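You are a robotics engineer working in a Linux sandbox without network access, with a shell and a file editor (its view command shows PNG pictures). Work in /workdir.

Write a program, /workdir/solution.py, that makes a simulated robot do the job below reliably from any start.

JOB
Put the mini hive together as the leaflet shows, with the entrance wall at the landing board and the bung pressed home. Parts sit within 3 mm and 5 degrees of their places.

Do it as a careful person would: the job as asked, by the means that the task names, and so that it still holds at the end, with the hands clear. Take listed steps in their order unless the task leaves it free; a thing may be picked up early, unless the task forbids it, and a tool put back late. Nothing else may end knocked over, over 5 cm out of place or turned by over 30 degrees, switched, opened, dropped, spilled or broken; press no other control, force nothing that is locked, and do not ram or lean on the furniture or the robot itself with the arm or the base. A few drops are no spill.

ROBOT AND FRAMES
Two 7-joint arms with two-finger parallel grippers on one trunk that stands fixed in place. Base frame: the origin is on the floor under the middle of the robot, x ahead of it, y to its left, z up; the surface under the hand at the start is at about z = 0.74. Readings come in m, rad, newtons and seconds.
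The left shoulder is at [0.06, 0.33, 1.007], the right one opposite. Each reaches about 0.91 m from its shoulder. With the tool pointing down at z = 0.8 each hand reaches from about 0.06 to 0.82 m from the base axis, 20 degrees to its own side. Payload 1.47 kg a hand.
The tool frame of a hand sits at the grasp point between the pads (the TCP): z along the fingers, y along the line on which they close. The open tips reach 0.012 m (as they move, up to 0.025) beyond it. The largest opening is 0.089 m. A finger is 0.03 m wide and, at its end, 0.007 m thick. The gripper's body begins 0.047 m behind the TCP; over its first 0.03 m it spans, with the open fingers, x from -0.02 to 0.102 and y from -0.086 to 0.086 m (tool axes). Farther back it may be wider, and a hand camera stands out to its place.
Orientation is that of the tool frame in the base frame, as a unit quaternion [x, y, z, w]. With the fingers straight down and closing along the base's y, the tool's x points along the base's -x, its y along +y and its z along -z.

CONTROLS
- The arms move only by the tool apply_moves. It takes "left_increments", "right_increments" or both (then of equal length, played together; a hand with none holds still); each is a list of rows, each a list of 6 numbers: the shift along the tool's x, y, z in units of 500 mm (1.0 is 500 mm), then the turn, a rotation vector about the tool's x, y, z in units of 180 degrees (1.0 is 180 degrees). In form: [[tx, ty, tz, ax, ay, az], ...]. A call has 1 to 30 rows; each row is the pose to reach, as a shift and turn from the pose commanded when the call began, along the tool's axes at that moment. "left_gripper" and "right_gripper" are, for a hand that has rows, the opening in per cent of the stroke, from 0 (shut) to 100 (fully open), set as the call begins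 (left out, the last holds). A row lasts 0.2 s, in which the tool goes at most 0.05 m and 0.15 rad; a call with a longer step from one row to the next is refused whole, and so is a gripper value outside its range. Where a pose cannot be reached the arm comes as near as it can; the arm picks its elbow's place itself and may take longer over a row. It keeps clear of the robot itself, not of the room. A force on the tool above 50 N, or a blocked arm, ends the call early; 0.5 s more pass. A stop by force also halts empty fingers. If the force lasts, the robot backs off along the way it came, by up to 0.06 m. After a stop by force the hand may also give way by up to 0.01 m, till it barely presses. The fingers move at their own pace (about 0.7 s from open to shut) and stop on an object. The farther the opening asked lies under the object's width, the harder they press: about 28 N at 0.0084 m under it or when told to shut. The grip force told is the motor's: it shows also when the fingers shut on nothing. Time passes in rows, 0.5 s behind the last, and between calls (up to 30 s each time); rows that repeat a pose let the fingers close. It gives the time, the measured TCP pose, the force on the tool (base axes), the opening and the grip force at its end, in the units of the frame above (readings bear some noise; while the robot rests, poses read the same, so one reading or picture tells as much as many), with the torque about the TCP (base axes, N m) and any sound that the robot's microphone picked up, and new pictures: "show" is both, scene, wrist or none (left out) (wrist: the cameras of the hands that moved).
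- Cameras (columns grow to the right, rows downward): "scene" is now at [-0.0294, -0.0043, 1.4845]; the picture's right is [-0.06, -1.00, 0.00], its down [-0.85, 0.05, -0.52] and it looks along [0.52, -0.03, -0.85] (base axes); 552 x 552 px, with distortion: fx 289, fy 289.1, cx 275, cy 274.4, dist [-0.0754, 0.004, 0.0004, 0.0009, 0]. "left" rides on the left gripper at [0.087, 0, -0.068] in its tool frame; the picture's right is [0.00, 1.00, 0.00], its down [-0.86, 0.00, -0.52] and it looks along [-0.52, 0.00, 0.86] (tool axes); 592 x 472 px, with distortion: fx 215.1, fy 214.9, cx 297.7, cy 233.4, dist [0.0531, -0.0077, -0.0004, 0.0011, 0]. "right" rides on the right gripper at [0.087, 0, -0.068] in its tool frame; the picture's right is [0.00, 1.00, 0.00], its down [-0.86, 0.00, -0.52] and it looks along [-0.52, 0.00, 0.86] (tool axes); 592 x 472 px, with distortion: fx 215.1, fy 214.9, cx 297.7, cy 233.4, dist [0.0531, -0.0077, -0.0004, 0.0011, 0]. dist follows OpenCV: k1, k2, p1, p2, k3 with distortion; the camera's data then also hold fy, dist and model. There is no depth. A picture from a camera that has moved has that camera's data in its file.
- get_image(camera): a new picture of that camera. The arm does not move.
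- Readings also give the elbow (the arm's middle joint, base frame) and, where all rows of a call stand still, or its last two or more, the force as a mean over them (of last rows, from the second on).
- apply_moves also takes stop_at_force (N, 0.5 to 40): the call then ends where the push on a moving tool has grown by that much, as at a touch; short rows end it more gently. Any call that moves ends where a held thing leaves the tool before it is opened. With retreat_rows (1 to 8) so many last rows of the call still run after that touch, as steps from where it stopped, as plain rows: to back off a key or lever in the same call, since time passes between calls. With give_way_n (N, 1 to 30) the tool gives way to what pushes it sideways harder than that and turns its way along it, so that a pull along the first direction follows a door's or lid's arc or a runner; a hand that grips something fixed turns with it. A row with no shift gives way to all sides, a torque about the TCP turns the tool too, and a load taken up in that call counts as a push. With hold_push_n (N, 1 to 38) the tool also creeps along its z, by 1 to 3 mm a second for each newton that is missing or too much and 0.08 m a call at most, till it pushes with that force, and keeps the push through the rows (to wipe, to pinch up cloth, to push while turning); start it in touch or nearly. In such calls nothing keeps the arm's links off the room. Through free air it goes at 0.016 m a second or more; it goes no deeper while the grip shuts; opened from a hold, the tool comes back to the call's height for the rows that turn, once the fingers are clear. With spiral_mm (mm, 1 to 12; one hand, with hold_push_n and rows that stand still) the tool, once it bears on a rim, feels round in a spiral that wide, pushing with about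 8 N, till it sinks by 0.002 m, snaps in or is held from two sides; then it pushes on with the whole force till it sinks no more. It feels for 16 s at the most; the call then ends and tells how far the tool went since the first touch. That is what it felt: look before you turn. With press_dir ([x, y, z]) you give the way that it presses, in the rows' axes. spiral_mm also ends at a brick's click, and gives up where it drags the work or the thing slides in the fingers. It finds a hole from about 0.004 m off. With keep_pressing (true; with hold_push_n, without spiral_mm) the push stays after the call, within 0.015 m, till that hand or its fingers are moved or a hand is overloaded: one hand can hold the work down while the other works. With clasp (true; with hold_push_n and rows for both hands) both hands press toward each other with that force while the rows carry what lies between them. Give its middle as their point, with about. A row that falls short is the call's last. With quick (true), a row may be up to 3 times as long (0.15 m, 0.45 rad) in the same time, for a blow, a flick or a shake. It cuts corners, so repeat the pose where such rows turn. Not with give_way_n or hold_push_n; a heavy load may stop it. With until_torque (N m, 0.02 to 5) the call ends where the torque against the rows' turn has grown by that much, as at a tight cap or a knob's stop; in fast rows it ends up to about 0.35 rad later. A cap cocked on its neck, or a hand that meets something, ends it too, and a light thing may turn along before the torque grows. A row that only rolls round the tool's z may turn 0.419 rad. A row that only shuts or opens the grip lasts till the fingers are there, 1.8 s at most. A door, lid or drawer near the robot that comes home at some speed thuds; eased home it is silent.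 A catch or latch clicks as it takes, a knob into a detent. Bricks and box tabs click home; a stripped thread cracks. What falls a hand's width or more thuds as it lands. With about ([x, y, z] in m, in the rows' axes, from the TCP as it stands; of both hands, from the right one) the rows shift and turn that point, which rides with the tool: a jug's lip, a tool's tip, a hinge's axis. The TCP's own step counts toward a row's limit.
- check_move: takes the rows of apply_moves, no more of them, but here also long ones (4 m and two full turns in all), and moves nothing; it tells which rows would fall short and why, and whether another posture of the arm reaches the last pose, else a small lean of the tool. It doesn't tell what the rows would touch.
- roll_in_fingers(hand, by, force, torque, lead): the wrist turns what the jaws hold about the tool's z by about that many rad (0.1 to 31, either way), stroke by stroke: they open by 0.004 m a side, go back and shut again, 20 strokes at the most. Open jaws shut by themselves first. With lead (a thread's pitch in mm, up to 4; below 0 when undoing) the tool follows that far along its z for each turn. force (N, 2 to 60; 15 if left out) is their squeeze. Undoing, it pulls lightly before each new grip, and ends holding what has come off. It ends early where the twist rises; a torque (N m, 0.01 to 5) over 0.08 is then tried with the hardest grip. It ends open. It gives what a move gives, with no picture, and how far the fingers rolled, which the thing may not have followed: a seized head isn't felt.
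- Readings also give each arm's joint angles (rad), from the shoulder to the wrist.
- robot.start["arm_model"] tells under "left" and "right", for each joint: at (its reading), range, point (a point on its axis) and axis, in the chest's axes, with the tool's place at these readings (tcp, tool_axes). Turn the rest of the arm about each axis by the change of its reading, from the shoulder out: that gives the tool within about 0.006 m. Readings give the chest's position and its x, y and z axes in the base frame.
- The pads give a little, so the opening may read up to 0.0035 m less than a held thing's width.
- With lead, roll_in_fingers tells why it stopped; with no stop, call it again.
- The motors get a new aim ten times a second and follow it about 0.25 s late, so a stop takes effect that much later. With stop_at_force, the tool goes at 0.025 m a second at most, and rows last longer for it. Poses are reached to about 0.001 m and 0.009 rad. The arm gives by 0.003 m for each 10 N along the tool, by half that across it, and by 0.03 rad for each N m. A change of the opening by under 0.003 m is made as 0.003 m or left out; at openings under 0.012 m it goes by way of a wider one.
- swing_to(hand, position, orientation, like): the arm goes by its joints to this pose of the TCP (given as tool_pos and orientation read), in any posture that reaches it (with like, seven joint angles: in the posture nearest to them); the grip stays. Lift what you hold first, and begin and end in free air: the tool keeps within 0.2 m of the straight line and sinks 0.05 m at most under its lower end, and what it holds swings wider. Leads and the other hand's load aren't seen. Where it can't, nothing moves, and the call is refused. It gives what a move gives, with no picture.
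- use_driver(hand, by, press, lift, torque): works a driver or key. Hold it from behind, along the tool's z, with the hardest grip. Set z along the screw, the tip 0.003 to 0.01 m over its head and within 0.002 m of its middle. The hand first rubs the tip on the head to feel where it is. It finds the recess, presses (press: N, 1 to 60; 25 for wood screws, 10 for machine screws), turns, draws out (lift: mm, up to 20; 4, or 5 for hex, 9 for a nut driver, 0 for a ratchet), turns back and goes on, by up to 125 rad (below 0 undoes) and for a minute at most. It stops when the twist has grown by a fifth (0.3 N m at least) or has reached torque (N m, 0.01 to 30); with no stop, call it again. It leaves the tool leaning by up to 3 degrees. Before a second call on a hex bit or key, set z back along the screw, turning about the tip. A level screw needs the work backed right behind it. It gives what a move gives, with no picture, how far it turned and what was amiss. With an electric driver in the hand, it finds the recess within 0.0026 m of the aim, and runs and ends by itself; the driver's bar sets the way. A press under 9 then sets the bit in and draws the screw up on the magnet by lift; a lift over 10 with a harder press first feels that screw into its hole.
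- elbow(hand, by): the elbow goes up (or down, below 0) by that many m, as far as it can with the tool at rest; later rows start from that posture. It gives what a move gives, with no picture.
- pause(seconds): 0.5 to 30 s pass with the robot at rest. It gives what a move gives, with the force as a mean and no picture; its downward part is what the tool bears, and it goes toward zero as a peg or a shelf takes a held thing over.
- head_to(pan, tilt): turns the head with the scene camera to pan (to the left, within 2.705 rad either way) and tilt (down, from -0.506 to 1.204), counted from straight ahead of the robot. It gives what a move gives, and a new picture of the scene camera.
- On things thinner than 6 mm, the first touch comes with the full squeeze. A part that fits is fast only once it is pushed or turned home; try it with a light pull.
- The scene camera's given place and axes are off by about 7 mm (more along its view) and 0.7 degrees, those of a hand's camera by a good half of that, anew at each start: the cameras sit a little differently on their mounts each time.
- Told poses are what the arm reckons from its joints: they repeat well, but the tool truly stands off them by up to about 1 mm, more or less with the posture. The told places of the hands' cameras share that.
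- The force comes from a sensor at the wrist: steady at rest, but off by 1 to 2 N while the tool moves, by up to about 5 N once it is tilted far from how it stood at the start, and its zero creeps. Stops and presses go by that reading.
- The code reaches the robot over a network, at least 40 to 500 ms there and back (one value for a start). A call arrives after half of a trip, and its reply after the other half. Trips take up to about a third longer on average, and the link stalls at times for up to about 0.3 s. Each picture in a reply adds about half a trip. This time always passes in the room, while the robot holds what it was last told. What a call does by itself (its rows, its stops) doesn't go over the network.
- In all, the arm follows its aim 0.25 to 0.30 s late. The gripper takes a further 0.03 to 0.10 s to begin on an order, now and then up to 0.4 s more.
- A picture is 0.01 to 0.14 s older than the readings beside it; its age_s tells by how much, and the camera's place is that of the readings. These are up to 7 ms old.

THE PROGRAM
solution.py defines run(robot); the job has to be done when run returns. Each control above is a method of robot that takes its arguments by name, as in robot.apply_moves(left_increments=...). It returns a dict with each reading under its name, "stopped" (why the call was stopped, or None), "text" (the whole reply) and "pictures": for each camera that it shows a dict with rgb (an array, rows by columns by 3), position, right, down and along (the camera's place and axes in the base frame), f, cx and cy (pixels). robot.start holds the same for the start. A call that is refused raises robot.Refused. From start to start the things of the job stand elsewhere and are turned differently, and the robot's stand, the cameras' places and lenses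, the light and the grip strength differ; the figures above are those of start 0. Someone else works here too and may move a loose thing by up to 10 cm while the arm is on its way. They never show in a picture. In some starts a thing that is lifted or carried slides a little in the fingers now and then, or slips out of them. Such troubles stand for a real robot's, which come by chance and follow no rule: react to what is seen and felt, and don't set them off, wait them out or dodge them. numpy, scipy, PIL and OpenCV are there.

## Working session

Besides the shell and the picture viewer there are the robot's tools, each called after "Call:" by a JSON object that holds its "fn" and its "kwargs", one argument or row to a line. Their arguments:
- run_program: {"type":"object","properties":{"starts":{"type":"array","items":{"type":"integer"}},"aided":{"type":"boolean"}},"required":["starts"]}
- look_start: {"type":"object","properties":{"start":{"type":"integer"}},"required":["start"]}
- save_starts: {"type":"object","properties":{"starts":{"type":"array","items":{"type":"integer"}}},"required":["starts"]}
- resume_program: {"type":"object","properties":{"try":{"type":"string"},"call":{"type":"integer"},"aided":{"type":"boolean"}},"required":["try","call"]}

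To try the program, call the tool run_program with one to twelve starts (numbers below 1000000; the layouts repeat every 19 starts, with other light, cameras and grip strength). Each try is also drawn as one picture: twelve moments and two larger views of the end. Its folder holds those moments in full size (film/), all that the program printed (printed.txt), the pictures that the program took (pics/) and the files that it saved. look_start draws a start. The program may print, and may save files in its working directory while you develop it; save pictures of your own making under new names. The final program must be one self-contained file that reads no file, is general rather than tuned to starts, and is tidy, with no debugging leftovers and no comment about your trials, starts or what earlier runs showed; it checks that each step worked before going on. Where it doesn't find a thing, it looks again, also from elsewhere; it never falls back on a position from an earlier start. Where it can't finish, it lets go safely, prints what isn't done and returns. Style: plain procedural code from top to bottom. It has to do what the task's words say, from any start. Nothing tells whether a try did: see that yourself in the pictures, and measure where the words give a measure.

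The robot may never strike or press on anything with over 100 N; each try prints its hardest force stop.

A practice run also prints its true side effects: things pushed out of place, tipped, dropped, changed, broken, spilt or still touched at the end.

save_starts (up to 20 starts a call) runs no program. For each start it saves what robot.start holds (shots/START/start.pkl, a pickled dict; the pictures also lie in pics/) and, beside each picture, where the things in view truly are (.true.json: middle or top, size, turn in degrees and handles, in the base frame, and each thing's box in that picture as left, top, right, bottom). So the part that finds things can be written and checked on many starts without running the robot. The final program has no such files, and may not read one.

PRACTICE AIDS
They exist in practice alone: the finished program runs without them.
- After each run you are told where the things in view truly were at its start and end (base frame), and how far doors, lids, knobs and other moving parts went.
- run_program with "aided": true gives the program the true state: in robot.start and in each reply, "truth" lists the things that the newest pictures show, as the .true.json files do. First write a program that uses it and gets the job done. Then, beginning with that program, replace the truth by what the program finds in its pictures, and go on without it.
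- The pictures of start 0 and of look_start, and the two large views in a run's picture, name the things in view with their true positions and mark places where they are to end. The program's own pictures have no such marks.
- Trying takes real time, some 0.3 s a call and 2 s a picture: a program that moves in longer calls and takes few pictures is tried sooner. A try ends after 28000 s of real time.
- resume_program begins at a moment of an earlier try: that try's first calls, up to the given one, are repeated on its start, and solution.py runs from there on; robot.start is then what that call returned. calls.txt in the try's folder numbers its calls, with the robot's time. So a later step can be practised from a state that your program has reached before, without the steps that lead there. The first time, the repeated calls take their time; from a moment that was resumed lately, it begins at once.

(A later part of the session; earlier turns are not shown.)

```bash
cd /workdir; cat src/e_plan.py src/d_search.py
```

```text
# ---------------------------------------------------------------- planning

HANDS = ("left", "right")
SIDE = {"left": 1, "right": -1}
OTHER = {"left": "right", "right": "left"}

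# Space that the arms keep out of, in the work board's frame: the table, and what is beside and behind it.
ROOM = [box((-220, 600), both(520), (-80, -10)), box((-10, 600), (-560, -490), (-10, 1200)),
        box((540, 600), both(560), (-10, 1200)),
        solid([(x, y, z) for x, z in ((210, -10), (210, 120), (310, 280), (600, 280), (600, -10)) for y in both(520)])]
# The same in the base frame: the robot's neck and the other arm's foot.
OWN_BODY = {hand: [box((-200, 20), both(50), (0, 1560)), box((-20, 140), (-250 * s, -410 * s), (700, 1100))]
            for hand, s in SIDE.items()}
KIT_SPACE = [box((-160, 180), (-410, 430), (0, 130))]


def arm_chain(job, hand, angles):
    """For many postures at once: the tool's pose, and a point and the axis of every joint."""
    model = job["arms"][hand]
    frame = np.tile(job["chest"], (len(angles), 1, 1))
    points, axes = [], []
    for k, (point, axis) in enumerate(zip(np.array(model["point"]), unit(np.array(model["axis"])))):
        points.append(frame[:, :3, :3] @ point + frame[:, :3, 3])
        axes.append(frame[:, :3, :3] @ axis)
        step = np.tile(np.eye(4), (len(angles), 1, 1))
        step[:, :3, :3] = Rotation.from_rotvec(np.outer(angles[:, k] - model["at"][k], axis)).as_matrix()
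        step[:, :3, 3] = point - step[:, :3, :3] @ point
        frame = frame @ step
    tool = shift(*model["tcp"])
    tool[:3, :3] = Rotation.from_matrix(np.array(model["tool_axes"]).T).as_matrix()
    return frame @ tool, np.stack(points, 1), np.stack(axes, 1)


def follow(job, hand, angles, goals, rounds):
    """Bring postures to the goals by the least joint motion, as the arm itself does."""
    for _ in range(rounds):
        tools, points, axes = arm_chain(job, hand, angles)
        slopes = np.concatenate([np.cross(axes, tools[:, None, :3, 3] - points), axes], 2)
        square = slopes.transpose(0, 2, 1) @ slopes + 2e-5 * np.eye(6)
        step = (slopes @ np.linalg.solve(square, pose_errors(tools, goals)[..., None]))[..., 0]
        angles = angles + step / np.maximum(1, abs(step).max(1, keepdims=True) / 0.3)
    return angles


def postures_for(job, hand, goals):
    """Elbow-up postures for each goal, with the elbow swung to several sides. Also gives each one's goal."""
    swings = (-0.6, -0.2, 0.2, 0.6)
    index = np.repeat(np.arange(len(goals)), len(swings))
    model, swing = job["arms"][hand], np.tile(swings, len(goals))
    toward = goals[index, :3, 3] - 0.25 * goals[index, :3, 2] - placed(job["chest"], np.array(model["point"][0]))
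    sense = np.sign(model["axis"][0][2])
    angles = np.zeros((len(index), 7)) + (0, 0.3, 0, 1.7, 0, 1.2, 0)
    angles[:, 0], angles[:, 2] = sense * np.arctan2(toward[:, 1], toward[:, 0]) + 1.5 * swing, -1.5 * swing
    tools, _, axes = arm_chain(job, hand, angles)
    wanted = goals[index, :3, 0]
    angles[:, 6] = np.arctan2((np.cross(tools[:, :3, 0], wanted) * axes[:, 6]).sum(1), (tools[:, :3, 0] * wanted).sum(1))
    angles = follow(job, hand, angles, goals[index], 20)
    angles[:, ::2] = (angles[:, ::2] + np.pi) % (2 * np.pi) - np.pi
    return angles, index


def on_board(job, points):
    return placed(np.linalg.inv(job["world"]["things"]["board"]["pose"]), points)


def room_gap(job, hand, points):
    """How far each point is from the room, the trunk and the other arm."""
    tool, joints, _ = (v[0] for v in arm_chain(job, OTHER[hand], np.array([job["reading"][OTHER[hand] + "_joint angles"]])))
    bones = [joints[0], joints[3], joints[5], placed(tool, -0.1 * Z), placed(tool, CAMERA_SPOT), placed(tool, -0.03 * Z)]
    arm = np.concatenate([np.linspace(a, b, 6) for a, b in zip(bones, bones[1:])])
    to_arm = np.linalg.norm(points[..., None, :] - arm, axis=-1).min(-1) - 0.07
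    return np.min([gap_to(ROOM, on_board(job, points)), gap_to(OWN_BODY[hand], points), to_arm], axis=0)


def strain(job, hand, angles, goals=None):
    """How awkward each posture is: near a joint's end, stretched, twisted, with a low elbow or close to the room.

    With goals, the tool has to be there; without, it has to be well above the kit.
    """
    tools, points, axes = arm_chain(job, hand, angles)
    ranges = np.array(job["arms"][hand]["range"])
    play = np.minimum(angles - ranges[:, 0], ranges[:, 1] - angles).min(1)
    elbow, wrist = points[:, 3], points[:, 5]
    bend = wrist + axes[:, 4] * ((elbow - wrist) * axes[:, 4]).sum(1, keepdims=True)
    links = np.stack([elbow, wrist] + [bend + k * (wrist - bend) for k in (0.1, 0.3, 0.5, 0.75)], 1)
    gap = np.minimum(room_gap(job, hand, links), gap_to(KIT_SPACE, on_board(job, links))).min(1) - 0.06
    body = np.stack([tools[:, :3] @ (x, 0, z, 1) for x, z in ((0.09, -0.08), (0, -0.1), (0, -0.17), (0, 0))], 1)
    cost = ((0.5 - play).clip(0) / 0.25) ** 2 + ((1.15 - angles[:, 3]).clip(0) / 0.2) ** 2
    cost += ((0.08 - gap).clip(0) / 0.04) ** 2 + ((points[:, 0, 2] + 0.15 - elbow[:, 2]).clip(0) / 0.1) ** 2
    cost += ((abs(angles[:, [0, 2]]).max(1) - 1.9).clip(0) / 0.25) ** 2
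    barred = (play < 0.12) | (angles[:, 3] < 0.55) | (gap < 0.015) | (room_gap(job, hand, body[:, :3]).min(1) < 0.04)
    if goals is None:
        barred |= np.minimum(room_gap(job, hand, body), gap_to(KIT_SPACE, on_board(job, body))).min(1) < 0.05
    else:
        barred |= abs(pose_errors(tools, goals)).max(1) > 0.002
    return np.where(barred, np.inf, cost)


def between(a, b, part):
    """The poses that lie this part of the way from poses a to poses b."""
    errors, out = pose_errors(a, b) * part, a.copy()
    out[:, :3, 3] += errors[:, :3]
    out[:, :3, :3] = Rotation.from_rotvec(errors[:, 3:]).as_matrix() @ a[:, :3, :3]
    return out


def rehearse(job, hand, angles, cost, starts, ends):
    """Follow straight legs in thought; gives the postures at their ends and the worst strain so far."""
    angles, cost, live = angles.copy(), cost.copy(), np.isfinite(cost)
    if live.any():
        count = int((abs(pose_errors(starts[live], ends[live])) / np.repeat((0.05, 0.2), 3)).max()) + 1
        for k in range(1, count + 1):
            goals = between(starts[live], ends[live], k / count)
            angles[live] = follow(job, hand, angles[live], goals, 4)
            cost[live] = np.maximum(cost[live], strain(job, hand, angles[live], goals))
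    return angles, cost


def best_route(job, hand, routes, extra):
    """Of routes of tool poses with extra costs: the best one's cost, its index and its first posture.

    The posture is None where the tool can glide straight to the route's beginning.
    """
    now, count = np.array(job["reading"][hand + "_joint angles"]), len(routes)
    here = np.tile(job["aim"][hand], (count, 1, 1))
    glided, glide_cost = rehearse(job, hand, np.tile(now, (count, 1)), np.zeros(count), here, routes[:, 0])
    swung, index = postures_for(job, hand, routes[:, 0])
    swing_cost = strain(job, hand, swung, routes[index, 0])
    for part in np.arange(0.1, 1, 0.1):
        swing_cost[np.isinf(strain(job, hand, now + part * (swung - now)))] = np.inf
    first, cost, index = np.r_[glided, swung], np.r_[glide_cost, swing_cost], np.r_[np.arange(count), index]
    angles = first
    for leg in range(1, routes.shape[1]):
        angles, cost = rehearse(job, hand, angles, cost, routes[index, leg - 1], routes[index, leg])
    cost += np.asarray(extra)[index] + 0.15 * np.linalg.norm(first - now, axis=1) + 1.5 * (np.arange(len(first)) >= count)
    best = cost.argmin()
    return cost[best], index[best], first[best] if best >= count else None


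def hand_points(opening):
    solids = gripper_solids(opening) + CAMERA_BODY + WRIST_BODY
    return np.concatenate([edges_of(s, 9 * MM)[:, 0] for s in solids] + [corners_of(solids)])


def hand_gaps(tools, opening, bodies):
    """How far the gripper stays from the bodies at each of these tool poses, up to 20 mm."""
    points = np.einsum("nij,pj->npi", tools[:, :3, :3], hand_points(opening)) + tools[:, None, :3, 3]
    gaps = np.full(points.shape[:2], 0.02)
    for solids, pose in bodies:
        local = placed(np.linalg.inv(pose), points)
        corners = corners_of(solids)
        near = ((local > corners.min(0) - 0.02) & (local < corners.max(0) + 0.02)).all(-1)
        gaps[near] = np.minimum(gaps[near], gap_to(solids, local[near]))
    return gaps.min(1)


def pinch(tip, inward, across, lean, width):
    """The tool's pose with its fingertips at tip (mm), closing along across and leaning about that line from inward."""
    fingers = Rotation.from_rotvec(across * lean).apply(inward)
    tool = shift(*(np.array(tip) * MM - tip_reach(width) * fingers))
    tool[:3, :3] = np.array([np.cross(across, fingers), across, fingers]).T
    return tool


# A hold is the middle of an edge, the way into the part from there, the line on which the fingers close,
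# the width there, how deep the fingers may go, and how far off the middle they may go when they lean (mm).
HOLDS = {
    "entrance wall": [((4, 0, 105), -Z, X, 18, (36, 29), (0, 25, 50))],
    "plain long wall": [((-4, 0, 105), -Z, X, 18, (36, 29), (0, 25, 50))],
    "short wall": [((0, 0, 105), -Z, Y, 10, (34, 25), (0, 15, 28))],
    "wax frame": [((0, 0, 94), -Z, Y, 16, (22, 15), (0, 12, 22))],
    "frame feeder": [((0, 0, 94), -Z, Y, 16, (11,), (0, 12, 22))],
    "crown board": [((0, 49.2 * s, 22), -Z, Y, 14, (12,), (0,)) for s in (-1, 1)],
    "hive roof": [((0, 0, 82), -Z, X, 16, (15,), (0,))],
}
# Holds that serve only to stand a fallen part up again: at its ends, its ledge, its bars or its ears.
EARS = [((62.5 * s, 8 * t, 88), -t * Y, Z, 12, (13,), ()) for s in (-1, 1) for t in (-1, 1)]
SPARE_HOLDS = {
    "entrance wall": [((13, y, 88.5), -X, Z, 19, (7,), ()) for y in (-32, -16, 0, 16, 32)]
    + [((0, 85.6 * s, 40), -s * Y, X, 10, (34,), (0,)) for s in (-1, 1)],
    "plain long wall": [((-13, y, 88.5), X, Z, 19, (7,), ()) for y in (-32, -16, 0, 16, 32)]
    + [((0, 85.6 * s, 40), -s * Y, X, 10, (34,), (0,)) for s in (-1, 1)],
    "short wall": [((55.6 * s, 0, 60), -s * X, Y, 10, (34,), (0, 20)) for s in (-1, 1)],
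    "wax frame": [((41 * s, 10 * t, 48), -t * Y, X, 6, (7,), (0, -12)) for s in (-1, 1) for t in (-1, 1)]
    + [((44 * s, 0, 45), -s * X, Y, 20, (24,), (0,)) for s in (-1, 1)] + EARS,
    "frame feeder": [((44 * s, 0, 45), -s * X, Y, 22, (28,), (0,)) for s in (-1, 1)] + EARS,
}


def grips_at(holds):
    """Grips as (cost, the tool's pose on the part, the way in which it leaves the part, the width between the pads)."""
    grips, leans = [], (0, 12, -12, 24, -24, 34, -34, 43, -43, 51, -51, 58, -58, 65, -65)
    for edge, inward, across, width, depths, offsets in holds:
        for lean, sense, deep, offset in itertools.product(leans if offsets else (0,), (-1, 1), depths, offsets or (0,)):
            if lean or not offset:
                tip = edge + offset * np.sign(lean) * np.cross(inward, across) + (deep - 16 * np.sin(abs(lean) * DEG)) * inward
                cost = (lean / 20) ** 2 + (offset / 18) ** 2 + 0.1 * (depths[0] - deep)
                grips.append((cost, pinch(tip, inward, sense * across, sense * lean * DEG, width * MM), -inward, width * MM))
    return grips


def grips_for(kind, pose):
    """The grips with which a part that lies at this pose can be set into the hive."""
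    grips = grips_at(HOLDS.get(kind, []))
    if kind == "entrance gate":
        if abs(pose[2, 0]) > 0.7:
            grips += grips_at([((2 * s, 0, 22), -s * X, Y, 70, (3.2,), (0, -8)) for s in (-1, 1)])
        for lean, side in itertools.product(np.array((16, 22, 30, 38, 46)) * DEG, (-1, 1)):
            tip = np.array([side * (7.5 - 16 * np.cos(lean)), 0, 24 + 13 * np.tan(lean) - 16 * np.sin(lean)])
            grips.append(((lean / DEG - 26) ** 2 / 100, pinch(tip, -Z, side * Y, -lean, 0.07), Z, 0.07))
    elif kind == "cork bung":
        level = unit(np.cross(Z, pose[2, :3]))
        lines = (level, -level) if pose[2, 2] < np.cos(10 * DEG) else [turn(Z * a * DEG)[:3, 0] for a in range(0, 360, 45)]
        for across, lean, deep in itertools.product(lines, np.arange(-56, 57, 14) * DEG, (11, 8.5)):
            uphill = -np.sign(lean) * turn(across * lean)[:3, :3] @ np.cross(across, Z)
            tip = (19 - deep + 5 * np.sin(abs(lean))) * Z + 10 * uphill
            grips.append((5 * lean ** 2 + 0.8 * (11 - deep), pinch(tip, -Z, across, lean, 0.036), pose[2, :3], 0.036))
    return grips


def seats_of(world, name):
    """Where a part belongs, and the poses in which it fits there just as well."""
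    kind, _, place = PARTS[name]
    seat = world["things"]["hive floor"]["pose"] @ shift(*np.array(place) * MM)
    if kind == "cork bung":
        seat = world["things"]["crown board"]["pose"] @ shift(z=1.5 * MM)
        return [seat @ turn(Z * a * DEG) for a in range(0, 360, 45)]
    return [seat] if "wall" in kind and kind != "short wall" else [seat, seat @ turn(Z * np.pi)]


def seat_near(world, name, pose):
    seats = np.array(seats_of(world, name))
    return seats[swivels(pose, seats).argmin()]


def carry_height(name):
    """The height over the board at which a part's foot clears all that is on its way."""
    return {"entrance gate": 0.06, "cork bung": 0.169, "hive roof": 0.169}.get(name, 0.147)


def travel_height(job):
    """The height over the board at which an empty hand moves about; it is greater once the roof is due."""
    return 0.27 if "cork bung" in job["done"] else 0.22


def at_least(world, pose, height):
    """The pose, raised if need be to this height over the board."""
    return raised(pose, max(world["things"]["board"]["pose"][2, 3] + height - pose[2, 3], 0))


def lift_height(world, name, tool, goal):
    """The TCP's height at which a part can be turned and carried from where it lies to over its goal."""
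    part, board = world["things"][name], world["things"]["board"]["pose"]
    x, y = twist_between(board, part["pose"])[:2]
    clear = carry_height(name) if x < -0.04 and abs(y) < 0.07 and goal[2, 2] > 0.99 else max(carry_height(name), 0.147)
    drop = max((pose @ tool)[2, 3] - placed(pose, corners_of(part["shape"]["solids"]))[:, 2].min() for pose in (part["pose"], goal))
    return max(board[2, 3] + clear + drop + 0.025 * tilted(part["pose"]), (part["pose"] @ tool)[2, 3] + 0.04)


def way_gaps(tools, outs, opening, bodies):
    """How far the gripper stays from the bodies at these poses, and on its way out to those and then up."""
    gaps, aslant = hand_gaps(tools, opening, bodies), (outs - tools)[:, 2, 3] < 0.044
    for poses in ((tools + outs) / 2, outs, raised(outs, 0.04), raised(outs, 0.08)):
        gaps[aslant] = np.minimum(gaps[aslant], hand_gaps(poses[aslant], opening, bodies) + 0.002)
    return gaps


def plan_move(job, name, hand, grips, goals, extra):
    """Choose among grips of one width, goals with extra costs, and the arm's postures. None if there is no way."""
    world, part, width = job["world"], job["world"]["things"][name], grips[0][3]
< truncated lines 271-276 >
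...> 0.0005, np.ones(len(goals))))
    wrists = placed(np.linalg.inv(world["things"]["board"]["pose"]), (goals[k] @ tools[g] @ shift(z=-0.25))[:, :3, 3])
    chosen = np.random.default_rng(0).permutation(np.flatnonzero(gap_to(KIT_SPACE + ROOM, wrists) > 0.04))[:1000]
    g, k = g[chosen], k[chosen]
    gaps = np.minimum(clear[g], way_gaps(goals[k] @ tools[g], goals[k] @ outs[g], width, others))
    g, k, gaps = g[gaps > 0.0005], k[gaps > 0.0005], gaps[gaps > 0.0005]
    if not len(g):
        return None
    routes = []
    for tool, out, goal in zip(tools[g], outs[g], goals[k]):
        height = lift_height(world, name, tool, goal)
        routes.append([at_least(world, lies @ out, travel_height(job)), lies @ tool, at_height(lies @ tool, height),
                       at_height(goal @ tool, height), goal @ tool, at_least(world, goal @ out, travel_height(job))])
    costs = np.array([grip[0] for grip in grips])[g] + extra[k] + ((0.008 - gaps).clip(0) / 0.004) ** 2
    cost, best, posture = best_route(job, hand, np.array(routes), costs)
    _, tool, out, _ = grips[g[best]]
    plan = {"cost": cost, "hand": hand, "posture": posture, "entry": routes[best][0], "lift": routes[best][2][2, 3],
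            "tool": tool, "out": out, "width": width, "goal": goals[k[best]]}
    return plan if np.isfinite(cost) else None


def plan_setting_in(job, name, hand):
    lies, seats = job["world"]["things"][name]["pose"], np.array(seats_of(job["world"], name))
    turns = swivels(lies, seats)
    handy = (turns < max(100 * DEG, turns.min() + 0.2)) | (tilted(lies) and name != "cork bung")
    return plan_move(job, name, hand, grips_for(PARTS[name][0], lies), seats[handy], turns[handy] ** 2)


def plan_standing_up(job, name, hand):
    """Plan to stand a part on a free patch of the board, for a better grip. The thin gate is laid flat instead."""
    world, kind = job["world"], PARTS[name][0]
    board, lies, body = world["things"]["board"]["pose"], world["things"][name]["pose"], world["things"][name]["shape"]
    rests = [shift(z=0.002) @ turn(s * Y * np.pi / 2) for s in (-1, 1)] if kind == "entrance gate" else [np.eye(4)]
    goals = np.array([board @ shift(*spot) @ turn(Z * a * DEG) @ rest
                      for spot in grid((0.16, 0.42, 0), 0.02) for a in range(0, 360, 30) for rest in rests])
    points = np.einsum("nij,pj->npi", goals[:, :3, :3], body["edges"][::8, 0]) + goals[:, None, :3, 3]
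    free = (abs(on_board(job, points)[..., :2]) < (0.175, 0.435)).all((1, 2))
    for solids, pose in bodies_of(world, ("board", name)) + [(SHAPES["board"]["solids"][1:], board)]:
        gaps = gap_to(solids, placed(np.linalg.inv(pose), points[free])).min(1)
        free[free] = gaps > (0.005 if pose is board else 0.03)
    goals = goals[free]
    extra = np.linalg.norm((goals - lies)[:, :3, 3], axis=1) / 0.1 + swivels(lies, goals) ** 2
    extra += np.min([swivels(seat, goals) for seat in seats_of(world, name)], axis=0) ** 2
    grips = grips_for(kind, lies) + grips_at(SPARE_HOLDS.get(kind, []))
    plans = [plan_move(job, name, hand, [grip for grip in grips if grip[3] == width], goals, extra) for width in {grip[3] for grip in grips}]
    return min(filter(None, plans), key=lambda plan: plan["cost"], default=None)


# ---------------------------------------------------------------- searching

def edge_maps(view, tolerance):
    """For eight directions: how much more clearly than usual an edge runs within tolerance pixels."""
    image = cv2.GaussianBlur(np.sqrt(view["image"] + 4), (0, 0), 0.9)
    right, down = (cv2.Sobel(image, cv2.CV_32F, dx, 1 - dx, scale=1 / 8) for dx in (1, 0))
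    steps = [np.linalg.norm(right * np.cos(a) + down * np.sin(a), axis=2) for a in np.arange(8) * np.pi / 8]
    disc = cv2.getStructuringElement(cv2.MORPH_ELLIPSE, (2 * tolerance + 1,) * 2)
    maps = []
    for k in range(8):
        clear = (steps[k] - 2 * steps[k - 4]).clip(0).astype(np.float32)
        near = cv2.GaussianBlur(cv2.dilate(clear / (clear + 0.15), disc), (0, 0), 0.6 * tolerance)
        maps.append((near - cv2.blur(near, (41, 41))) * view["inside"])
    return np.array(maps)


def grid(reach, step):
    """Shifts that fill a box of this reach along x, y and z."""
    return step * np.array(list(itertools.product(*(range(-round(r / step), round(r / step) + 1) for r in reach))))


def likely_poses(world, views, name, poses, shifts, tolerance, count):
    """Among all these poses under all these shifts, the few that the pictures' edges bear out best."""
    trial = {"mount": world["mount"], "things": {name: dict(world["things"][name])}}
    scores = np.zeros((len(poses), len(shifts)))
    for view in views:
        maps, eye = edge_maps(view, tolerance), eye_of(world, view)
        for k, pose in enumerate(poses):
            trial["things"][name]["pose"] = pose
            points, directions = seen_edges(trial, view, name, anywhere=True)
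            thinned = np.linspace(0, len(points) - 1, min(len(points), 120)).astype(int)
            points, directions = points[thinned], directions[thinned]
            _, normals, length = edge_pixels(view, eye, pose, points, directions)
            turned = np.rint(np.arctan2(normals[:, 1], normals[:, 0]) * 8 / np.pi).astype(int) % 8
            to_pixels = eye[:3, :3] @ view["lens"].T
            at = ((placed(pose, points) - eye[:3, 3]) @ to_pixels).T.astype(np.float32)[:, None]
            cols, rows, depth = at + (shifts @ to_pixels).T.astype(np.float32)[..., None]
            depth = depth.clip(1e-4)
            cols = (cols / depth + 0.5).clip(0, maps.shape[2] - 1).astype(np.int32)
            rows = (rows / depth + 0.5).clip(0, maps.shape[1] - 1).astype(np.int32)
            scores[k] += maps[turned, rows, cols] @ length.clip(0, 2) / max(length.clip(0, 2).sum(), 1e-6)
    best = []
    for flat in np.argsort(-scores, axis=None)[:400]:
        k, m = np.unravel_index(flat, scores.shape)
        pose = shift(*shifts[m]) @ poses[k]
        if all((abs(twist_between(other, pose)) > np.repeat((0.012, 0.25), 3)).any() for other in best):
            best.append(pose)
        if len(best) == count:
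            break
    return best


def fits_from(world, views, name, poses, firm, reach):
    """Fit a thing from each of these poses; gives the ratings with the poses that came of it."""
    thing, results = world["things"][name], []
    for pose in poses:
        thing["pose"] = pose
        results.append((fit(world, views, {name: firm}, (reach, 3))[name], thing["pose"]))
    return results


def search(world, views, name, poses, shifts, firm, tolerance=2, count=4):
    """Put a thing at the pose that fits the pictures best; returns how well it fits, as fit does."""
    likely = likely_poses(world, views, name, poses, shifts, tolerance, count)
    results = fits_from(world, views, name, likely, firm, 2 * tolerance + 1)
    rating, world["things"][name]["pose"] = max(results, key=lambda r: r[0][0] * r[0][1] / (r[0][1] + 15))
    return rating


def paint_map(world, view, name):
    """Above 0 where a picture shows a part's paint, below 0 where it does not, and 0 where that tells nothing."""
    paint, eye = PAINTS[PARTS[name][0]][0], eye_of(world, view)
    hue, saturation, _ = cv2.split(cv2.cvtColor(cv2.GaussianBlur(view["image"] / 255, (0, 0), 1), cv2.COLOR_RGB2HSV))
    rows, cols = np.mgrid[1:hue.shape[0]:3, 1:hue.shape[1]:3]
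    ends = placed(eye, np.stack([cols, rows, np.ones_like(cols)], -1).reshape(-1, 3) @ np.linalg.inv(view["lens"]).T)
    unlike = ["hive floor"] + [other for other, (kind, _, _) in PARTS.items() if kind not in PAINTS or PAINTS[kind][0] != paint]
    covered, taken = (cv2.resize(hidden(eye[:3, 3], ends, bodies_of(world, ["board", name] + left_out) + view["blockers"])
                                 .reshape(rows.shape).astype(np.float32), hue.shape[::-1]) > 0 for left_out in ([], unlike))
    painted = (hue > paint[0]) & (hue < paint[1]) & (saturation > paint[2])
    return np.where(painted, 1.0 * ~taken, -0.6 * ~covered) * view["inside"]


def box_faces(middle, half):
    """Points all over a box, and the outward area that each stands for."""
    points, areas = [], []
    for axis, side in itertools.product(np.eye(3), (-1, 1)):
        counts = np.where((axis > 0) | (half == half.min()), 1, 5)
        face = np.array(list(itertools.product(*((2 * np.arange(n) + 1) / n - 1 for n in counts)))) + side * axis
        points += list(middle + face * half)
        areas += [4 * side * axis * half.prod() / half / len(face)] * len(face)
    return np.array(points), np.array(areas)


def pixels_of(view, eye, poses, points):
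    """For many poses at once: the columns, rows and depths of a thing's points."""
    to_pixels = (view["lens"] @ np.linalg.inv(eye)[:3] @ poses).astype(np.float32)
    cols, rows, depth = (to_pixels[..., :3] @ points.T.astype(np.float32) + to_pixels[..., 3:]).transpose(1, 0, 2)
    depth = depth.clip(0.05)
    return cols / depth, rows / depth, depth


def pick(maps, cols, rows, *layers):
    return maps[(*layers, (rows + 0.5).clip(0, maps.shape[-2] - 1).astype(int), (cols + 0.5).clip(0, maps.shape[-1] - 1).astype(int))]


def support(view, eye, poses, edges, steps, faces, paints):
    """For many poses at once: how well a picture's edges and paint bear each one out."""
    seen_from = ((eye[:3, 3] - poses[:, :3, 3])[:, None] @ poses[:, :3, :3])[:, 0]
    distance = np.linalg.norm(seen_from, axis=1)
    cols, rows, _ = pixels_of(view, eye, poses, edges[:, 0])
    to_cols, to_rows, _ = pixels_of(view, eye, poses, edges[:, 0] + MM * edges[:, 1])
    turned = np.rint(np.arctan2(to_cols - cols, rows - to_rows) * 8 / np.pi).astype(int) % 8
    shows = np.maximum(*(seen_from @ edges[:, k].T - (edges[:, k] * edges[:, 0]).sum(1) for k in (2, 3))) > 0
    score = (pick(steps, cols, rows, turned) * shows).sum(1) / (shows.sum(1) + 10)
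    if faces is not None:
        points, areas = faces
        facing = (seen_from @ areas.T - (areas * points).sum(1)).clip(0) / distance[:, None] / np.linalg.norm(areas, axis=1).sum()
        score += 2 * (pick(paints, *pixels_of(view, eye, poses, points)[:2]) * facing).sum(1)
    return score


def tumbled_poses(world, views, name, last, reach):
    """The likeliest poses of a part that lies anyhow within reach of where it was last.

    Random poses that rest on the board or the hive are thinned to the best and scattered again, ever more finely.
    """
    body, kind, dice = world["things"][name]["shape"], PARTS[name][0], np.random.default_rng(0)
    middle, corners = (body["low"] + body["high"]) / 2, corners_of(body["solids"])
    edges = body["edges"][np.linspace(0, len(body["edges"]) - 1, 110).astype(int)]
    faces = box_faces(*np.array(PAINTS[kind][1:]) * MM) if kind in PAINTS else None
    paints = [paint_map(world, view, name) if faces else view["inside"] * 0.0 for view in views]
    hive = world["things"]["hive floor"]["pose"][:3, 3]
    places = np.c_[placed(last, middle)[:2] + dice.uniform(-reach, reach, (60000, 2)), dice.uniform(-0.01, 0.02, 60000)]
    places[::4, 2] = dice.uniform(0, 0.15, 15000)
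    quaternions = dice.normal(size=(len(places), 4))
    quaternions[1::4, :2], places[1::4, 2] = 0, 0
    turns = Rotation.from_quat(quaternions)
    for spread in np.geomspace(1, 0.06, 12):
        poses = np.tile(np.eye(4), (len(places), 1, 1))
        poses[:, :3, :3] = turns.as_matrix()
        poses[:, :2, 3] = places[:, :2] - poses[:, :2, :3] @ middle
        poses[:, 2, 3] = hive[2] + places[:, 2] - (poses[:, 2, :3] @ corners.T).min(1)
        scores = sum(support(view, eye_of(world, view), poses, edges, edge_maps(view, round(2 + 5 * spread)), faces,
                             cv2.GaussianBlur(paint, (0, 0), 2 + 4 * spread)) for view, paint in zip(views, paints))
        ceiling = np.where((abs(places[:, :2] - hive[:2]) < (0.1, 0.13)).all(1), 0.15, 0.02)
        scores[(places[:, 2] < -0.012) | (places[:, 2] > ceiling)] = -np.inf
        order, leaders = np.argsort(-scores)[:3000], []
        while len(order) and len(leaders) < 8 + 200 * spread:
            leaders.append(order[0])
            errors = pose_errors(poses[order[:1]].repeat(len(order), 0), poses[order])
            order = order[(np.linalg.norm(errors[:, :3], axis=1) > 0.015) | (np.linalg.norm(errors[:, 3:], axis=1) > 0.3)]
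        parents = np.resize(leaders, 12000)
        scatter = spread * (np.arange(len(parents)) >= len(leaders))[:, None]
        places = places[parents] + dice.normal(0, 0.012, (len(parents), 3)) * scatter * (1, 1, 0.5)
        turns = Rotation.from_rotvec(dice.normal(0, 0.25, (len(parents), 3)) * scatter) * turns[parents]
    return poses[leaders[:8]]


def evidence(result):
    """By how much a fit's edges are borne out more often than not; standing upright counts for a little."""
    (share, amount), pose = result
    return amount * (share - 0.5 + 0.01 * pose[2, 2] + 0.03 * (pose[2, 2] > 0.99999))


def search_tumbled(world, views, name, last, reach):
    """Like search, for a part that may lie on any side, but not where another one is. All its flips are tried."""
    body, ground = world["things"][name]["shape"], world["things"]["board"]["pose"][2, 3]
    middle, thin = shift(z=body["high"][2] / 2), np.eye(3)[np.argmin(body["high"] - body["low"])]
    results = fits_from(world, views, name, tumbled_poses(world, views, name, last, reach), doubt(5, 5, middle), 5)
    best = max(results, key=evidence)[1] @ middle
    flips = [best @ turn(thin * a * DEG) @ turn(Z * b * DEG) @ np.linalg.inv(middle) for a in (0, 90, 180, 270) for b in (0, 180)]
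    results += fits_from(world, views, name, flips, doubt(5, 5, middle), 5)
    stands = [upright(pose @ middle, ground + middle[2, 3]) @ np.linalg.inv(middle) for _, pose in sorted(results, key=evidence)[-4:]]
    results += fits_from(world, views, name, stands, doubt((5, 5, 0.5), (0.03, 0.03, 5)), 5)
    for solids, other in bodies_of(world, ("board", name)):
        results = [r for r in results if np.median(gap_to(solids, placed(np.linalg.inv(other) @ r[1], body["edges"][:, 0]))) > 0.003]
    rating, pose = max(results, key=evidence, default=((0, 0), last))
    if PARTS[name][0] == "short wall":
        pose = max((pose @ middle @ turn(X * a) @ np.linalg.inv(middle) for a in (0, np.pi)), key=lambda flip: flip[2, 2])
    world["things"][name]["pose"] = pose
    return rating


def packed_kit():
    """The work board with the hive floor and the parts in their holders, as one shape."""
    members = [(SHAPES["board"], np.eye(4)), (SHAPES["hive floor"], JIG)]
    members += [(SHAPES[kind], shift(*np.array(holder) * MM)) for kind, holder, _ in PARTS.values() if holder]
    solids = [solid(placed(pose, s["corners"]) / MM) for member, pose in members for s in member["solids"]]
    edges = np.concatenate([member["edges"] + np.outer((1, 0, 0, 0), pose[:3, 3]) for member, pose in members])
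    return {"solids": solids, "edges": edges}
```

```bash
cd /workdir; cat src/c_vision.py; cat dev/build.sh dev/dropbuild.sh; cat dev/spy.py
```

```text
# ---------------------------------------------------------------- seeing

def new_view(picture, camera, blockers=()):
    """A picture without distortion, with its camera's told pose and the solids that ride before it."""
    height, width = picture["rgb"].shape[:2]
    lens = np.array([[picture["f"], 0, picture["cx"]], [0, picture.get("fy", picture["f"]), picture["cy"]], [0, 0, 1]])
    bend = np.array(picture.get("dist", np.zeros(5)), float)
    cols, rows = cv2.initUndistortRectifyMap(lens, bend, None, lens, (width, height), cv2.CV_32FC1)
    image = cv2.remap(picture["rgb"].astype(np.float32), cols, rows, cv2.INTER_CUBIC, borderMode=cv2.BORDER_REPLICATE)
    told = shift(*picture["position"])
    told[:3, :3] = Rotation.from_matrix(np.array([picture["right"], picture["down"], picture["along"]]).T).as_matrix()
    return {"image": image.clip(0, 255), "inside": (cols > 2) & (cols < width - 3) & (rows > 2) & (rows < height - 3),
            "lens": lens, "told": told, "camera": camera, "own": np.eye(4), "blockers": list(blockers)}


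def eye_of(world, view):
    return view["told"] @ world["mount"][view["camera"]] @ view["own"]


def project(view, eye, points):
    ahead = (points - eye[:3, 3]) @ eye[:3, :3]
    depth = np.where(ahead[..., 2:] > 0.01, ahead[..., 2:], 1e-6)
    return ahead[..., :2] / depth * view["lens"].diagonal()[:2] + view["lens"][:2, 2]


def in_picture(view, pixels):
    height, width = view["inside"].shape
    cols = np.rint(pixels[..., 0].clip(0, width - 1)).astype(int)
    rows = np.rint(pixels[..., 1].clip(0, height - 1)).astype(int)
    return view["inside"][rows, cols] & (cols > 0) & (cols < width - 1) & (rows > 0) & (rows < height - 1)


def hidden(origin, points, bodies):
    """Which points lie behind one of the bodies, each given as (solids, pose)."""
    out = np.zeros(len(points), bool)
    for solids, pose in bodies:
        back = np.linalg.inv(pose)
        start, ends = placed(back, origin), placed(back, points)
        for body in solids:
            before = body["planes"][:, :3] @ start + body["planes"][:, 3]
            change = body["planes"][:, :3] @ (ends - start).T
            change[abs(change) < 1e-12] = 1e-12
            crossing = -before[:, None] / change
            enter = np.where(change < 0, crossing, 0).max(0)
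            leave = np.where(change > 0, crossing, 1).min(0)
            out |= enter < leave
    return out


def bodies_of(world, leave_out=()):
    return [(t["shape"]["solids"], t["pose"]) for name, t in world["things"].items() if name not in leave_out]


def seen_edges(world, view, name, anywhere=False):
    """The points of a thing's edges that this view shows, in its own frame, and the edges' directions.

    With anywhere, the picture's border and the fingers before the camera do not count.
    """
    thing, eye = world["things"][name], eye_of(world, view)
    pose, edges = thing["pose"], thing["shape"]["edges"]
    sight = unit(placed(np.linalg.inv(pose), eye[:3, 3]) - edges[:, 0])
    first, second = (edges[:, 2] * sight).sum(1), (edges[:, 3] * sight).sum(1)
    bend = (edges[:, 2] * edges[:, 3]).sum(1)
    shows = (np.maximum(first, second) > 0) & ((bend < 0.9) | (bend > 0.9999) | (first * second < 0))
    edges = edges[shows & (anywhere | in_picture(view, project(view, eye, placed(pose, edges[:, 0]))))]
    outward = unit(edges[:, 2] + edges[:, 3])
    points = placed(pose, edges[:, 0] + 0.4 * MM * outward)
    edges = edges[~hidden(eye[:3, 3], points, bodies_of(world) + ([] if anywhere else view["blockers"]))]
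    return edges[:, 0], edges[:, 1]


def edge_pixels(view, eye, pose, points, directions):
    """Where edge points fall in the picture, and the edges' normals there."""
    pixels = project(view, eye, placed(pose, points))
    along = project(view, eye, placed(pose, points + MM * directions)) - pixels
    length = np.linalg.norm(along, axis=-1)
    along = unit(along)
    return pixels, np.stack([-along[..., 1], along[..., 0]], -1), length


def find_steps(view, pixels, normals, reach):
    """Steps of colour across each edge point: the offsets in pixels and strengths of the four best."""
    offsets = np.arange(-reach - 1.5, reach + 1.6, 0.5)
    along = np.stack([normals[:, 1], -normals[:, 0]], -1)
    profile = 0
    for k in (-2, -1, 0, 1, 2):
        at = (pixels[:, None] + k * along[:, None] + offsets[None, :, None] * normals[:, None]).astype(np.float32)
        profile = profile + cv2.remap(view["image"], at[..., 0], at[..., 1], cv2.INTER_CUBIC) / 5
    slope = np.linalg.norm(profile[:, 4:] + profile[:, 3:-1] - profile[:, 1:-3] - profile[:, :-4], axis=2) / 3
    left, mid, right = slope[:, :-2], slope[:, 1:-1], slope[:, 2:]
    strength = np.where((mid > left) & (mid >= right), mid, 0)
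    where = offsets[3:-3] + 0.25 * (left - right) / np.minimum(left - 2 * mid + right, -1e-6)
    best = np.argsort(-strength, axis=1)[:, :4]
    return np.take_along_axis(where, best, 1), np.take_along_axis(strength, best, 1)


def measure(world, view, name, reach):
    """Match a thing's edges with steps of colour within reach pixels."""
    points, directions = seen_edges(world, view, name)
    pixels, normals, length = edge_pixels(view, eye_of(world, view), world["things"][name]["pose"], points, directions)
    keep = length > 0.25
    if keep.sum() < 5:
        return None
    offsets, strength = find_steps(view, pixels[keep], normals[keep], reach)
    trust = np.clip((strength - 1.5) / 6, 0, 1) * np.sqrt(strength / np.maximum(strength.max(1, keepdims=True), 1e-6))
    return {"view": view, "name": name, "points": points[keep], "normals": normals[keep], "trust": trust,
            "marks": (pixels[keep] * normals[keep]).sum(1, keepdims=True) + offsets,
            "share": np.minimum(length[keep] * 2.5 / 5, 1)}


def misfit(world, match, width):
    """Per edge point: the distance in pixels to the likeliest step, its weight, and its slope in space."""
    view, eye = match["view"], eye_of(world, match["view"])
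    points = placed(world["things"][match["name"]]["pose"], match["points"])
    now = (project(view, eye, points) * match["normals"]).sum(1)
    slope = np.stack([((project(view, eye, points + 1e-5 * axis) * match["normals"]).sum(1) - now) / 1e-5 for axis in (X, Y, Z)], 1)
    off = match["marks"] - now[:, None]
    weight = match["trust"] / (1 + (off / width) ** 2) ** 2
    best = weight.argmax(1)[:, None]
    return np.take_along_axis(off, best, 1)[:, 0], np.take_along_axis(weight, best, 1)[:, 0], points, slope


def twist_slope(pose, points, slope):
    return np.c_[slope @ pose[:3, :3], np.cross(points - pose[:3, 3], slope) @ pose[:3, :3]]


def fit(world, views, doubts, reaches=(5, 3), mounts=(), drifts=()):
    """Move the things named in doubts, each within its doubt, till their edges lie on the pictures'.

    The seats of the cameras named in mounts are found too, and the own error of each (view, doubt) in drifts.
    Returns, per thing, the share of its visible edges that the pictures bear out, and their amount.
    """
    unknowns = [(world["things"][name], "pose", firm) for name, firm in doubts.items()]
    slot = {name: k for k, name in enumerate(doubts)}
    for camera in mounts:
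        slot[camera] = len(unknowns)
        unknowns.append((world["mount"], camera, doubt(5, 0.6)))
    for view, firm in drifts:
        slot[id(view)] = len(unknowns)
        unknowns.append((view, "own", firm))
    first = [holder[key].copy() if key == "pose" else np.eye(4) for holder, key, _ in unknowns]
    firmness = block_diag(*[firm for _, _, firm in unknowns])
    for reach in reaches:
        matches = [m for m in (measure(world, v, name, reach) for v in views for name in doubts) if m]
        for width in np.geomspace(reach * 0.7, max(reach * 0.25, 0.7), 5):
            normal = firmness.copy()
            pull = -firmness @ np.concatenate([twist_between(a, holder[key]) for a, (holder, key, _) in zip(first, unknowns)])
            for match in matches:
                off, weight, points, slope = misfit(world, match, width)
                rows, slots = [twist_slope(world["things"][match["name"]]["pose"], points, slope)], [slot[match["name"]]]
                for key in (match["view"]["camera"], id(match["view"])):
                    if key in slot:
                        rows.append(-twist_slope(eye_of(world, match["view"]), points, slope))
                        slots.append(slot[key])
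                rows, index = np.hstack(rows), np.concatenate([6 * k + np.arange(6) for k in slots])
                weighted = rows * (weight * match["share"] / width ** 2)[:, None]
                normal[np.ix_(index, index)] += weighted.T @ rows
                pull[index] += weighted.T @ off
            for (holder, key, _), step in zip(unknowns, np.linalg.solve(normal, pull).reshape(-1, 6)):
                holder[key] = holder[key] @ twist_pose(step)
    found, total = dict.fromkeys(doubts, 0.0), dict.fromkeys(doubts, 0.0)
    for match in matches:
        found[match["name"]] += misfit(world, match, 1.5)[1] @ match["share"]
        total[match["name"]] += match["share"].sum()
    return {name: (found[name] / max(total[name], 1.0), total[name]) for name in doubts}


#!/bin/bash
cd /workdir; cat src/*.py > solution.py; if [ "$1" != clean ] && [ -f dev/spy.py ]; then cat dev/spy.py >> solution.py; fi; python3 -c "import ast;ast.parse(open('solution.py').read())"
#!/bin/bash
# usage: dropbuild.sh '{"name": p, ...}'
cd /workdir; dev/build.sh; python3 - "$1" <<'P'
import sys
s=open('/workdir/solution.py').read().replace('#DROP#','_DROP = '+sys.argv[1]); open('/workdir/solution.py','w').write(s)
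P


# ======== DEV ONLY ========
import pickle as _pk, time as _tm, os as _os, traceback as _tb
_L = open("log.txt", "w"); _S = {"calls": 0, "job": None, "truth": None, "t": 0, "depth": 0}; _REC = []
def _log(*a): print("%4d %5.0f" % (_S["calls"], _S["t"]), *a, file=_L, flush=True)
def _tw(a, b):
    t = twist_between(a, b); return "[%.1f %.1f %.1f | %.2f %.2f %.2f]" % (*(t[:3] / MM), *(t[3:] / DEG))
class _Spy:
    def __init__(s, r): s._r = r; s.start = r.start; s.Refused = r.Refused
    def __getattr__(s, k):
        f = getattr(s._r, k)
        def g(**kw):
            _S["calls"] += 1
            try: r = f(**kw)
            except s.Refused as e: _log("   STOP refused", k, str(e)[:200]); raise
            _S["t"] = r.get("t", _S["t"])
            if r.get("truth"): _S["truth"] = r["truth"]
            if k == "swing_to": _log("   swing", kw["hand"])
            if r.get("stopped") and "as much as was asked" not in r["stopped"]: _log("   STOP", k, r["stopped"])
            for ln in r.get("text", "").split("\n"):
                if any(w in ln for w in ("sound", "heard", "reach", "click", "thud", "slid", "slip")): _log("   TEXT", ln[:200])
            return r
        return g
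def _wrap(name, after):
    f = globals()[name]
    def g(*a, **k):
        pre = after(None, None, *a, **k) if getattr(after, "pre", 0) else None
        r = f(*a, **k); after(r, pre or {}, *a, **k); return r
    globals()[name] = g
_fit, _search, _look, _run = fit, search, look, run
def look(job, camera):
    v = _look(job, camera); v["call"] = _S["calls"]; _S["job"] = job; return v
def _rec(world, views, names):
    _REC.append({"poses": {n: t["pose"].copy() for n, t in world["things"].items()}, "mount": dict(world["mount"]), "names": list(names), "truth": _S["truth"], "plan": _S.get("plan"),
                 "views": [{k: v.get(k) for k in ("call", "camera", "own", "blockers", "told")} for v in views]})
def fit(world, views, doubts, *a, **k):
    b = {n: world["things"][n]["pose"] for n in doubts}; r = _fit(world, views, doubts, *a, **k)
    if not _S["depth"]:
        _rec(world, views, doubts)
        for n in doubts: _log("   fit#%d" % (len(_REC) - 1), n, "q%.2f n%d" % r[n], _tw(b[n], world["things"][n]["pose"]))
        for v, _ in k.get("drifts", ()): _log("   own", _tw(np.eye(4), v["own"]))
    return r
def search(world, views, name, *a, **k):
    t = _tm.time(); _S["depth"] += 1; r = _search(world, views, name, *a, **k); _S["depth"] -= 1; _rec(world, views, [name]); p = world["things"][name]["pose"]
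    _log("   search#%d" % (len(_REC) - 1), name, "q%.2f n%d" % r, (p[:3, 3] * 1e3).round(1), "yaw %.1f tilt %.1f" % (np.degrees(np.arctan2(p[1, 0], p[0, 0])), np.degrees(np.arccos(min(1, p[2, 2])))), "%.1fs" % (_tm.time() - t))
    return r
def _a_lower(r, pre, job, hand, goal, step, force):
    rd = job["reading"]; _log("   lower", "TOUCH" if r else "free", "left %.1f" % ((tool_of(job, hand)[2, 3] - goal[2, 3]) / MM), "step %.0f" % (step / MM), "F", rd[hand + "_wrist_force"], "M", rd[hand + "_moment"])
_wrap("feel", _a_lower)
def _a_fing(r, pre, job, hand, o):
    if o < 0.088: _log("   fingers %.1f -> %.1f" % (o / MM, opening_of(job, hand) / MM), "F", job["reading"][hand + "_wrist_force"])
_wrap("set_fingers", _a_fing)
def _a_plan(r, pre, job, name, hand):
    if r is None: return _log("PLAN", name, hand, None)
    T = job["world"]["things"][name]["pose"] @ r["tool"]
    _log("PLAN", name, r["hand"], "cost %.1f lean %.0f" % (r["cost"], np.degrees(np.arccos(np.clip(-T[2, 2], -1, 1)))), "x", T[:3, 0].round(1), "tcp", (r["tool"][:3, 3] / MM).round())
_wrap("plan_setting_in", _a_plan)
def _a_stand(r, pre, job, name, hand):
    _a_plan(r, pre, job, name, hand)
    if r: _log("STAND w%.0f" % (r["width"] / MM), _tw(job["world"]["things"]["board"]["pose"], r["goal"]), "lean %.0f" % np.degrees(np.arccos(np.clip(-(r["goal"] @ r["tool"])[2, 2], -1, 1))))
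_wrap("plan_standing_up", _a_stand)
def _quiet(fname, label):
    f = globals()[fname]
    def g(world, views, *a, **k):
        name = a[0] if a else "cork bung"
        t = _tm.time(); _S["depth"] += 1; r = f(world, views, *a, **k); _S["depth"] -= 1; _rec(world, views, [name]); p = world["things"][name]["pose"]
        sh = world["things"][name]["shape"]; c = placed(p, (sh["low"] + sh["high"]) / 2)
        tr = [x for x in (_S["truth"] or []) if isinstance(x, dict) and "centre" in x]
        near = min(tr, key=lambda x: np.linalg.norm(c - x["centre"]), default=None)
        _log("   %s#%d" % (label, len(_REC) - 1), name, "q%.2f n%d" % r, (c * 1e3).round(1), "yaw %.1f tilt %.1f" % (np.degrees(np.arctan2(p[1, 0], p[0, 0])), np.degrees(np.arccos(np.clip(p[2, 2], -1, 1)))), "%.1fs" % (_tm.time() - t),
             *(("TRUE", near["name"], ((c - near["centre"]) * 1e3).round(1), near.get("tilt")) if near else ()))
        return r
    globals()[fname] = g
_quiet("search_tumbled", "TUMBLED"); _quiet("find_bung_tilt", "bungtilt")
def _a_sight(r, pre, job, name, plan):
    if "_t" not in plan: plan["_t"] = pre["t"]
    _log("   off seat", _tw(seat_near(job["world"], name, plan["goal"]) if plan["to hive"] else plan["goal"], job["world"]["things"][name]["pose"]), "" if pre["t"] is plan["tool"] else "SLID " + _tw(pre["t"], plan["tool"]))
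_a_sight0 = _a_sight
def _a_sight(r, pre, job, name, plan):
    if pre is None: _S["plan"] = {"grip": plan["tool"].copy(), "tool": tool_of(job, plan["hand"])}
    return {"t": plan["tool"]} if pre is None else _a_sight0(r, pre, job, name, plan)
_a_sight.pre = 1
def _a_watch(r, pre, job, hand):
    if _S.get("w") != (hand, job["post"][hand]): _log("WATCH", hand, job["post"][hand], _tw(job["world"]["things"]["hive floor"]["pose"], job["aim"][hand] @ shift(*CAMERA_SPOT)), np.round(job["reading"][hand + "_joint angles"], 1))
    _S["w"] = (hand, job["post"][hand])
_wrap("watch", _a_watch)
_M = Mishap
class Mishap(_M):
    def __init__(s, *a): _M.__init__(s, *a); _log("MISHAP", *a)
_wrap("sight", _a_sight)
def _a_home(r, pre, job, name, *a):
    p = job["world"]["things"][name]["pose"]; s = seat_near(job["world"], name, p)
    if name == "cork bung": c = job["world"]["things"]["crown board"]["pose"]; _log("   crown after press", _tw(seat_near(job["world"], "crown board", c), c))
    _log("HOME" if r and not apart(s, p, 2.5, 3) else "NOT HOME", name, _tw(s, p))
_wrap("seen_on_hive", _a_home)
def _a_survey(r, pre, job):
    for c in HANDS: _log("mount", c, _tw(np.eye(4), job["world"]["mount"][c]))
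    _log("board", _tw(np.eye(4), job["world"]["things"]["board"]["pose"]))
_wrap("survey", _a_survey)
_install, _survey = install, survey
_STATE = None
#STATE#
def install(job, name):
    if _STATE and name in _STATE["done"]: return True
    st = {k: v for k, v in job.items() if k not in ("robot", "reading", "world")}
    st["poses"] = {n: t["pose"] for n, t in job["world"]["things"].items()}; st["mount"] = job["world"]["mount"]; st["call"] = _S["calls"]
    st["start"] = {k: v for k, v in job["robot"].start.items() if k not in ("pictures", "truth")}
    _pk.dump(st, open("state_%d.pkl" % list(PARTS).index(name), "wb")); _log("==== STATE", list(PARTS).index(name), name)
    return _install(job, name)
_DROP = {}
#DROP#
_take = take
def take(job, name, plan):
    _take(job, name, plan)
    rng = _S.setdefault("rng", np.random.default_rng(int(abs(job["robot"].start["left_tool_pos"][0]) * 1e4) + _DROP.get("seed", 0)))
    if rng.random() >= _DROP.pop(name, 0): return
    hand = plan["hand"]; here = job["aim"][hand]; to = at_height(plan["goal"] @ plan["tool"], plan["lift"])
    if rng.random() < 0.5:
        down = rng.uniform(0.0, 0.3) * carry_height(name); glide(job, hand, raised(here, -down)); how = "lift -%.0f" % (down / MM)
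    else:
        d = rng.uniform(0.01, 0.1); glide(job, hand, between(here[None], to[None], min(1, d / np.linalg.norm((to - here)[:3, 3])))[0]); how = "traverse %.0f" % (d / MM)
    set_fingers(job, hand, plan["width"] + 0.002); job["robot"].pause(seconds=1.0); set_fingers(job, hand, plan["width"] + 0.006)
    raise Mishap("DROPPED %s %s" % (name, how))
if "skip" in _DROP:
    _inst2 = install
    def install(job, name):
        try: return _inst2(job, name)
        except _M as e:
            _log("GAVE UP", name, e)
            if name in ("entrance wall", "plain long wall", "crown board"): raise
def survey(job):
    if not _STATE: return _survey(job)
    job["world"]["things"] = {n: {"shape": SHAPES[PARTS[n][0] if n in PARTS else n], "pose": p} for n, p in _STATE["poses"].items()}
    job["world"]["mount"] = _STATE["mount"]; job["aim"] = _STATE["aim"]; job["post"] = _STATE["post"]; _S["calls"] = _STATE["call"]
def run(robot):
    spy = _Spy(robot)
    if _STATE: spy.start = {**_STATE["start"], **robot.start}
    t = _tm.time()
    try: _run(spy)
    finally:
        _log("real %.0f s, cpu %.0f s" % (_tm.time() - t, _tm.process_time())); _pk.dump(_REC, open("rec.pkl", "wb"))
```

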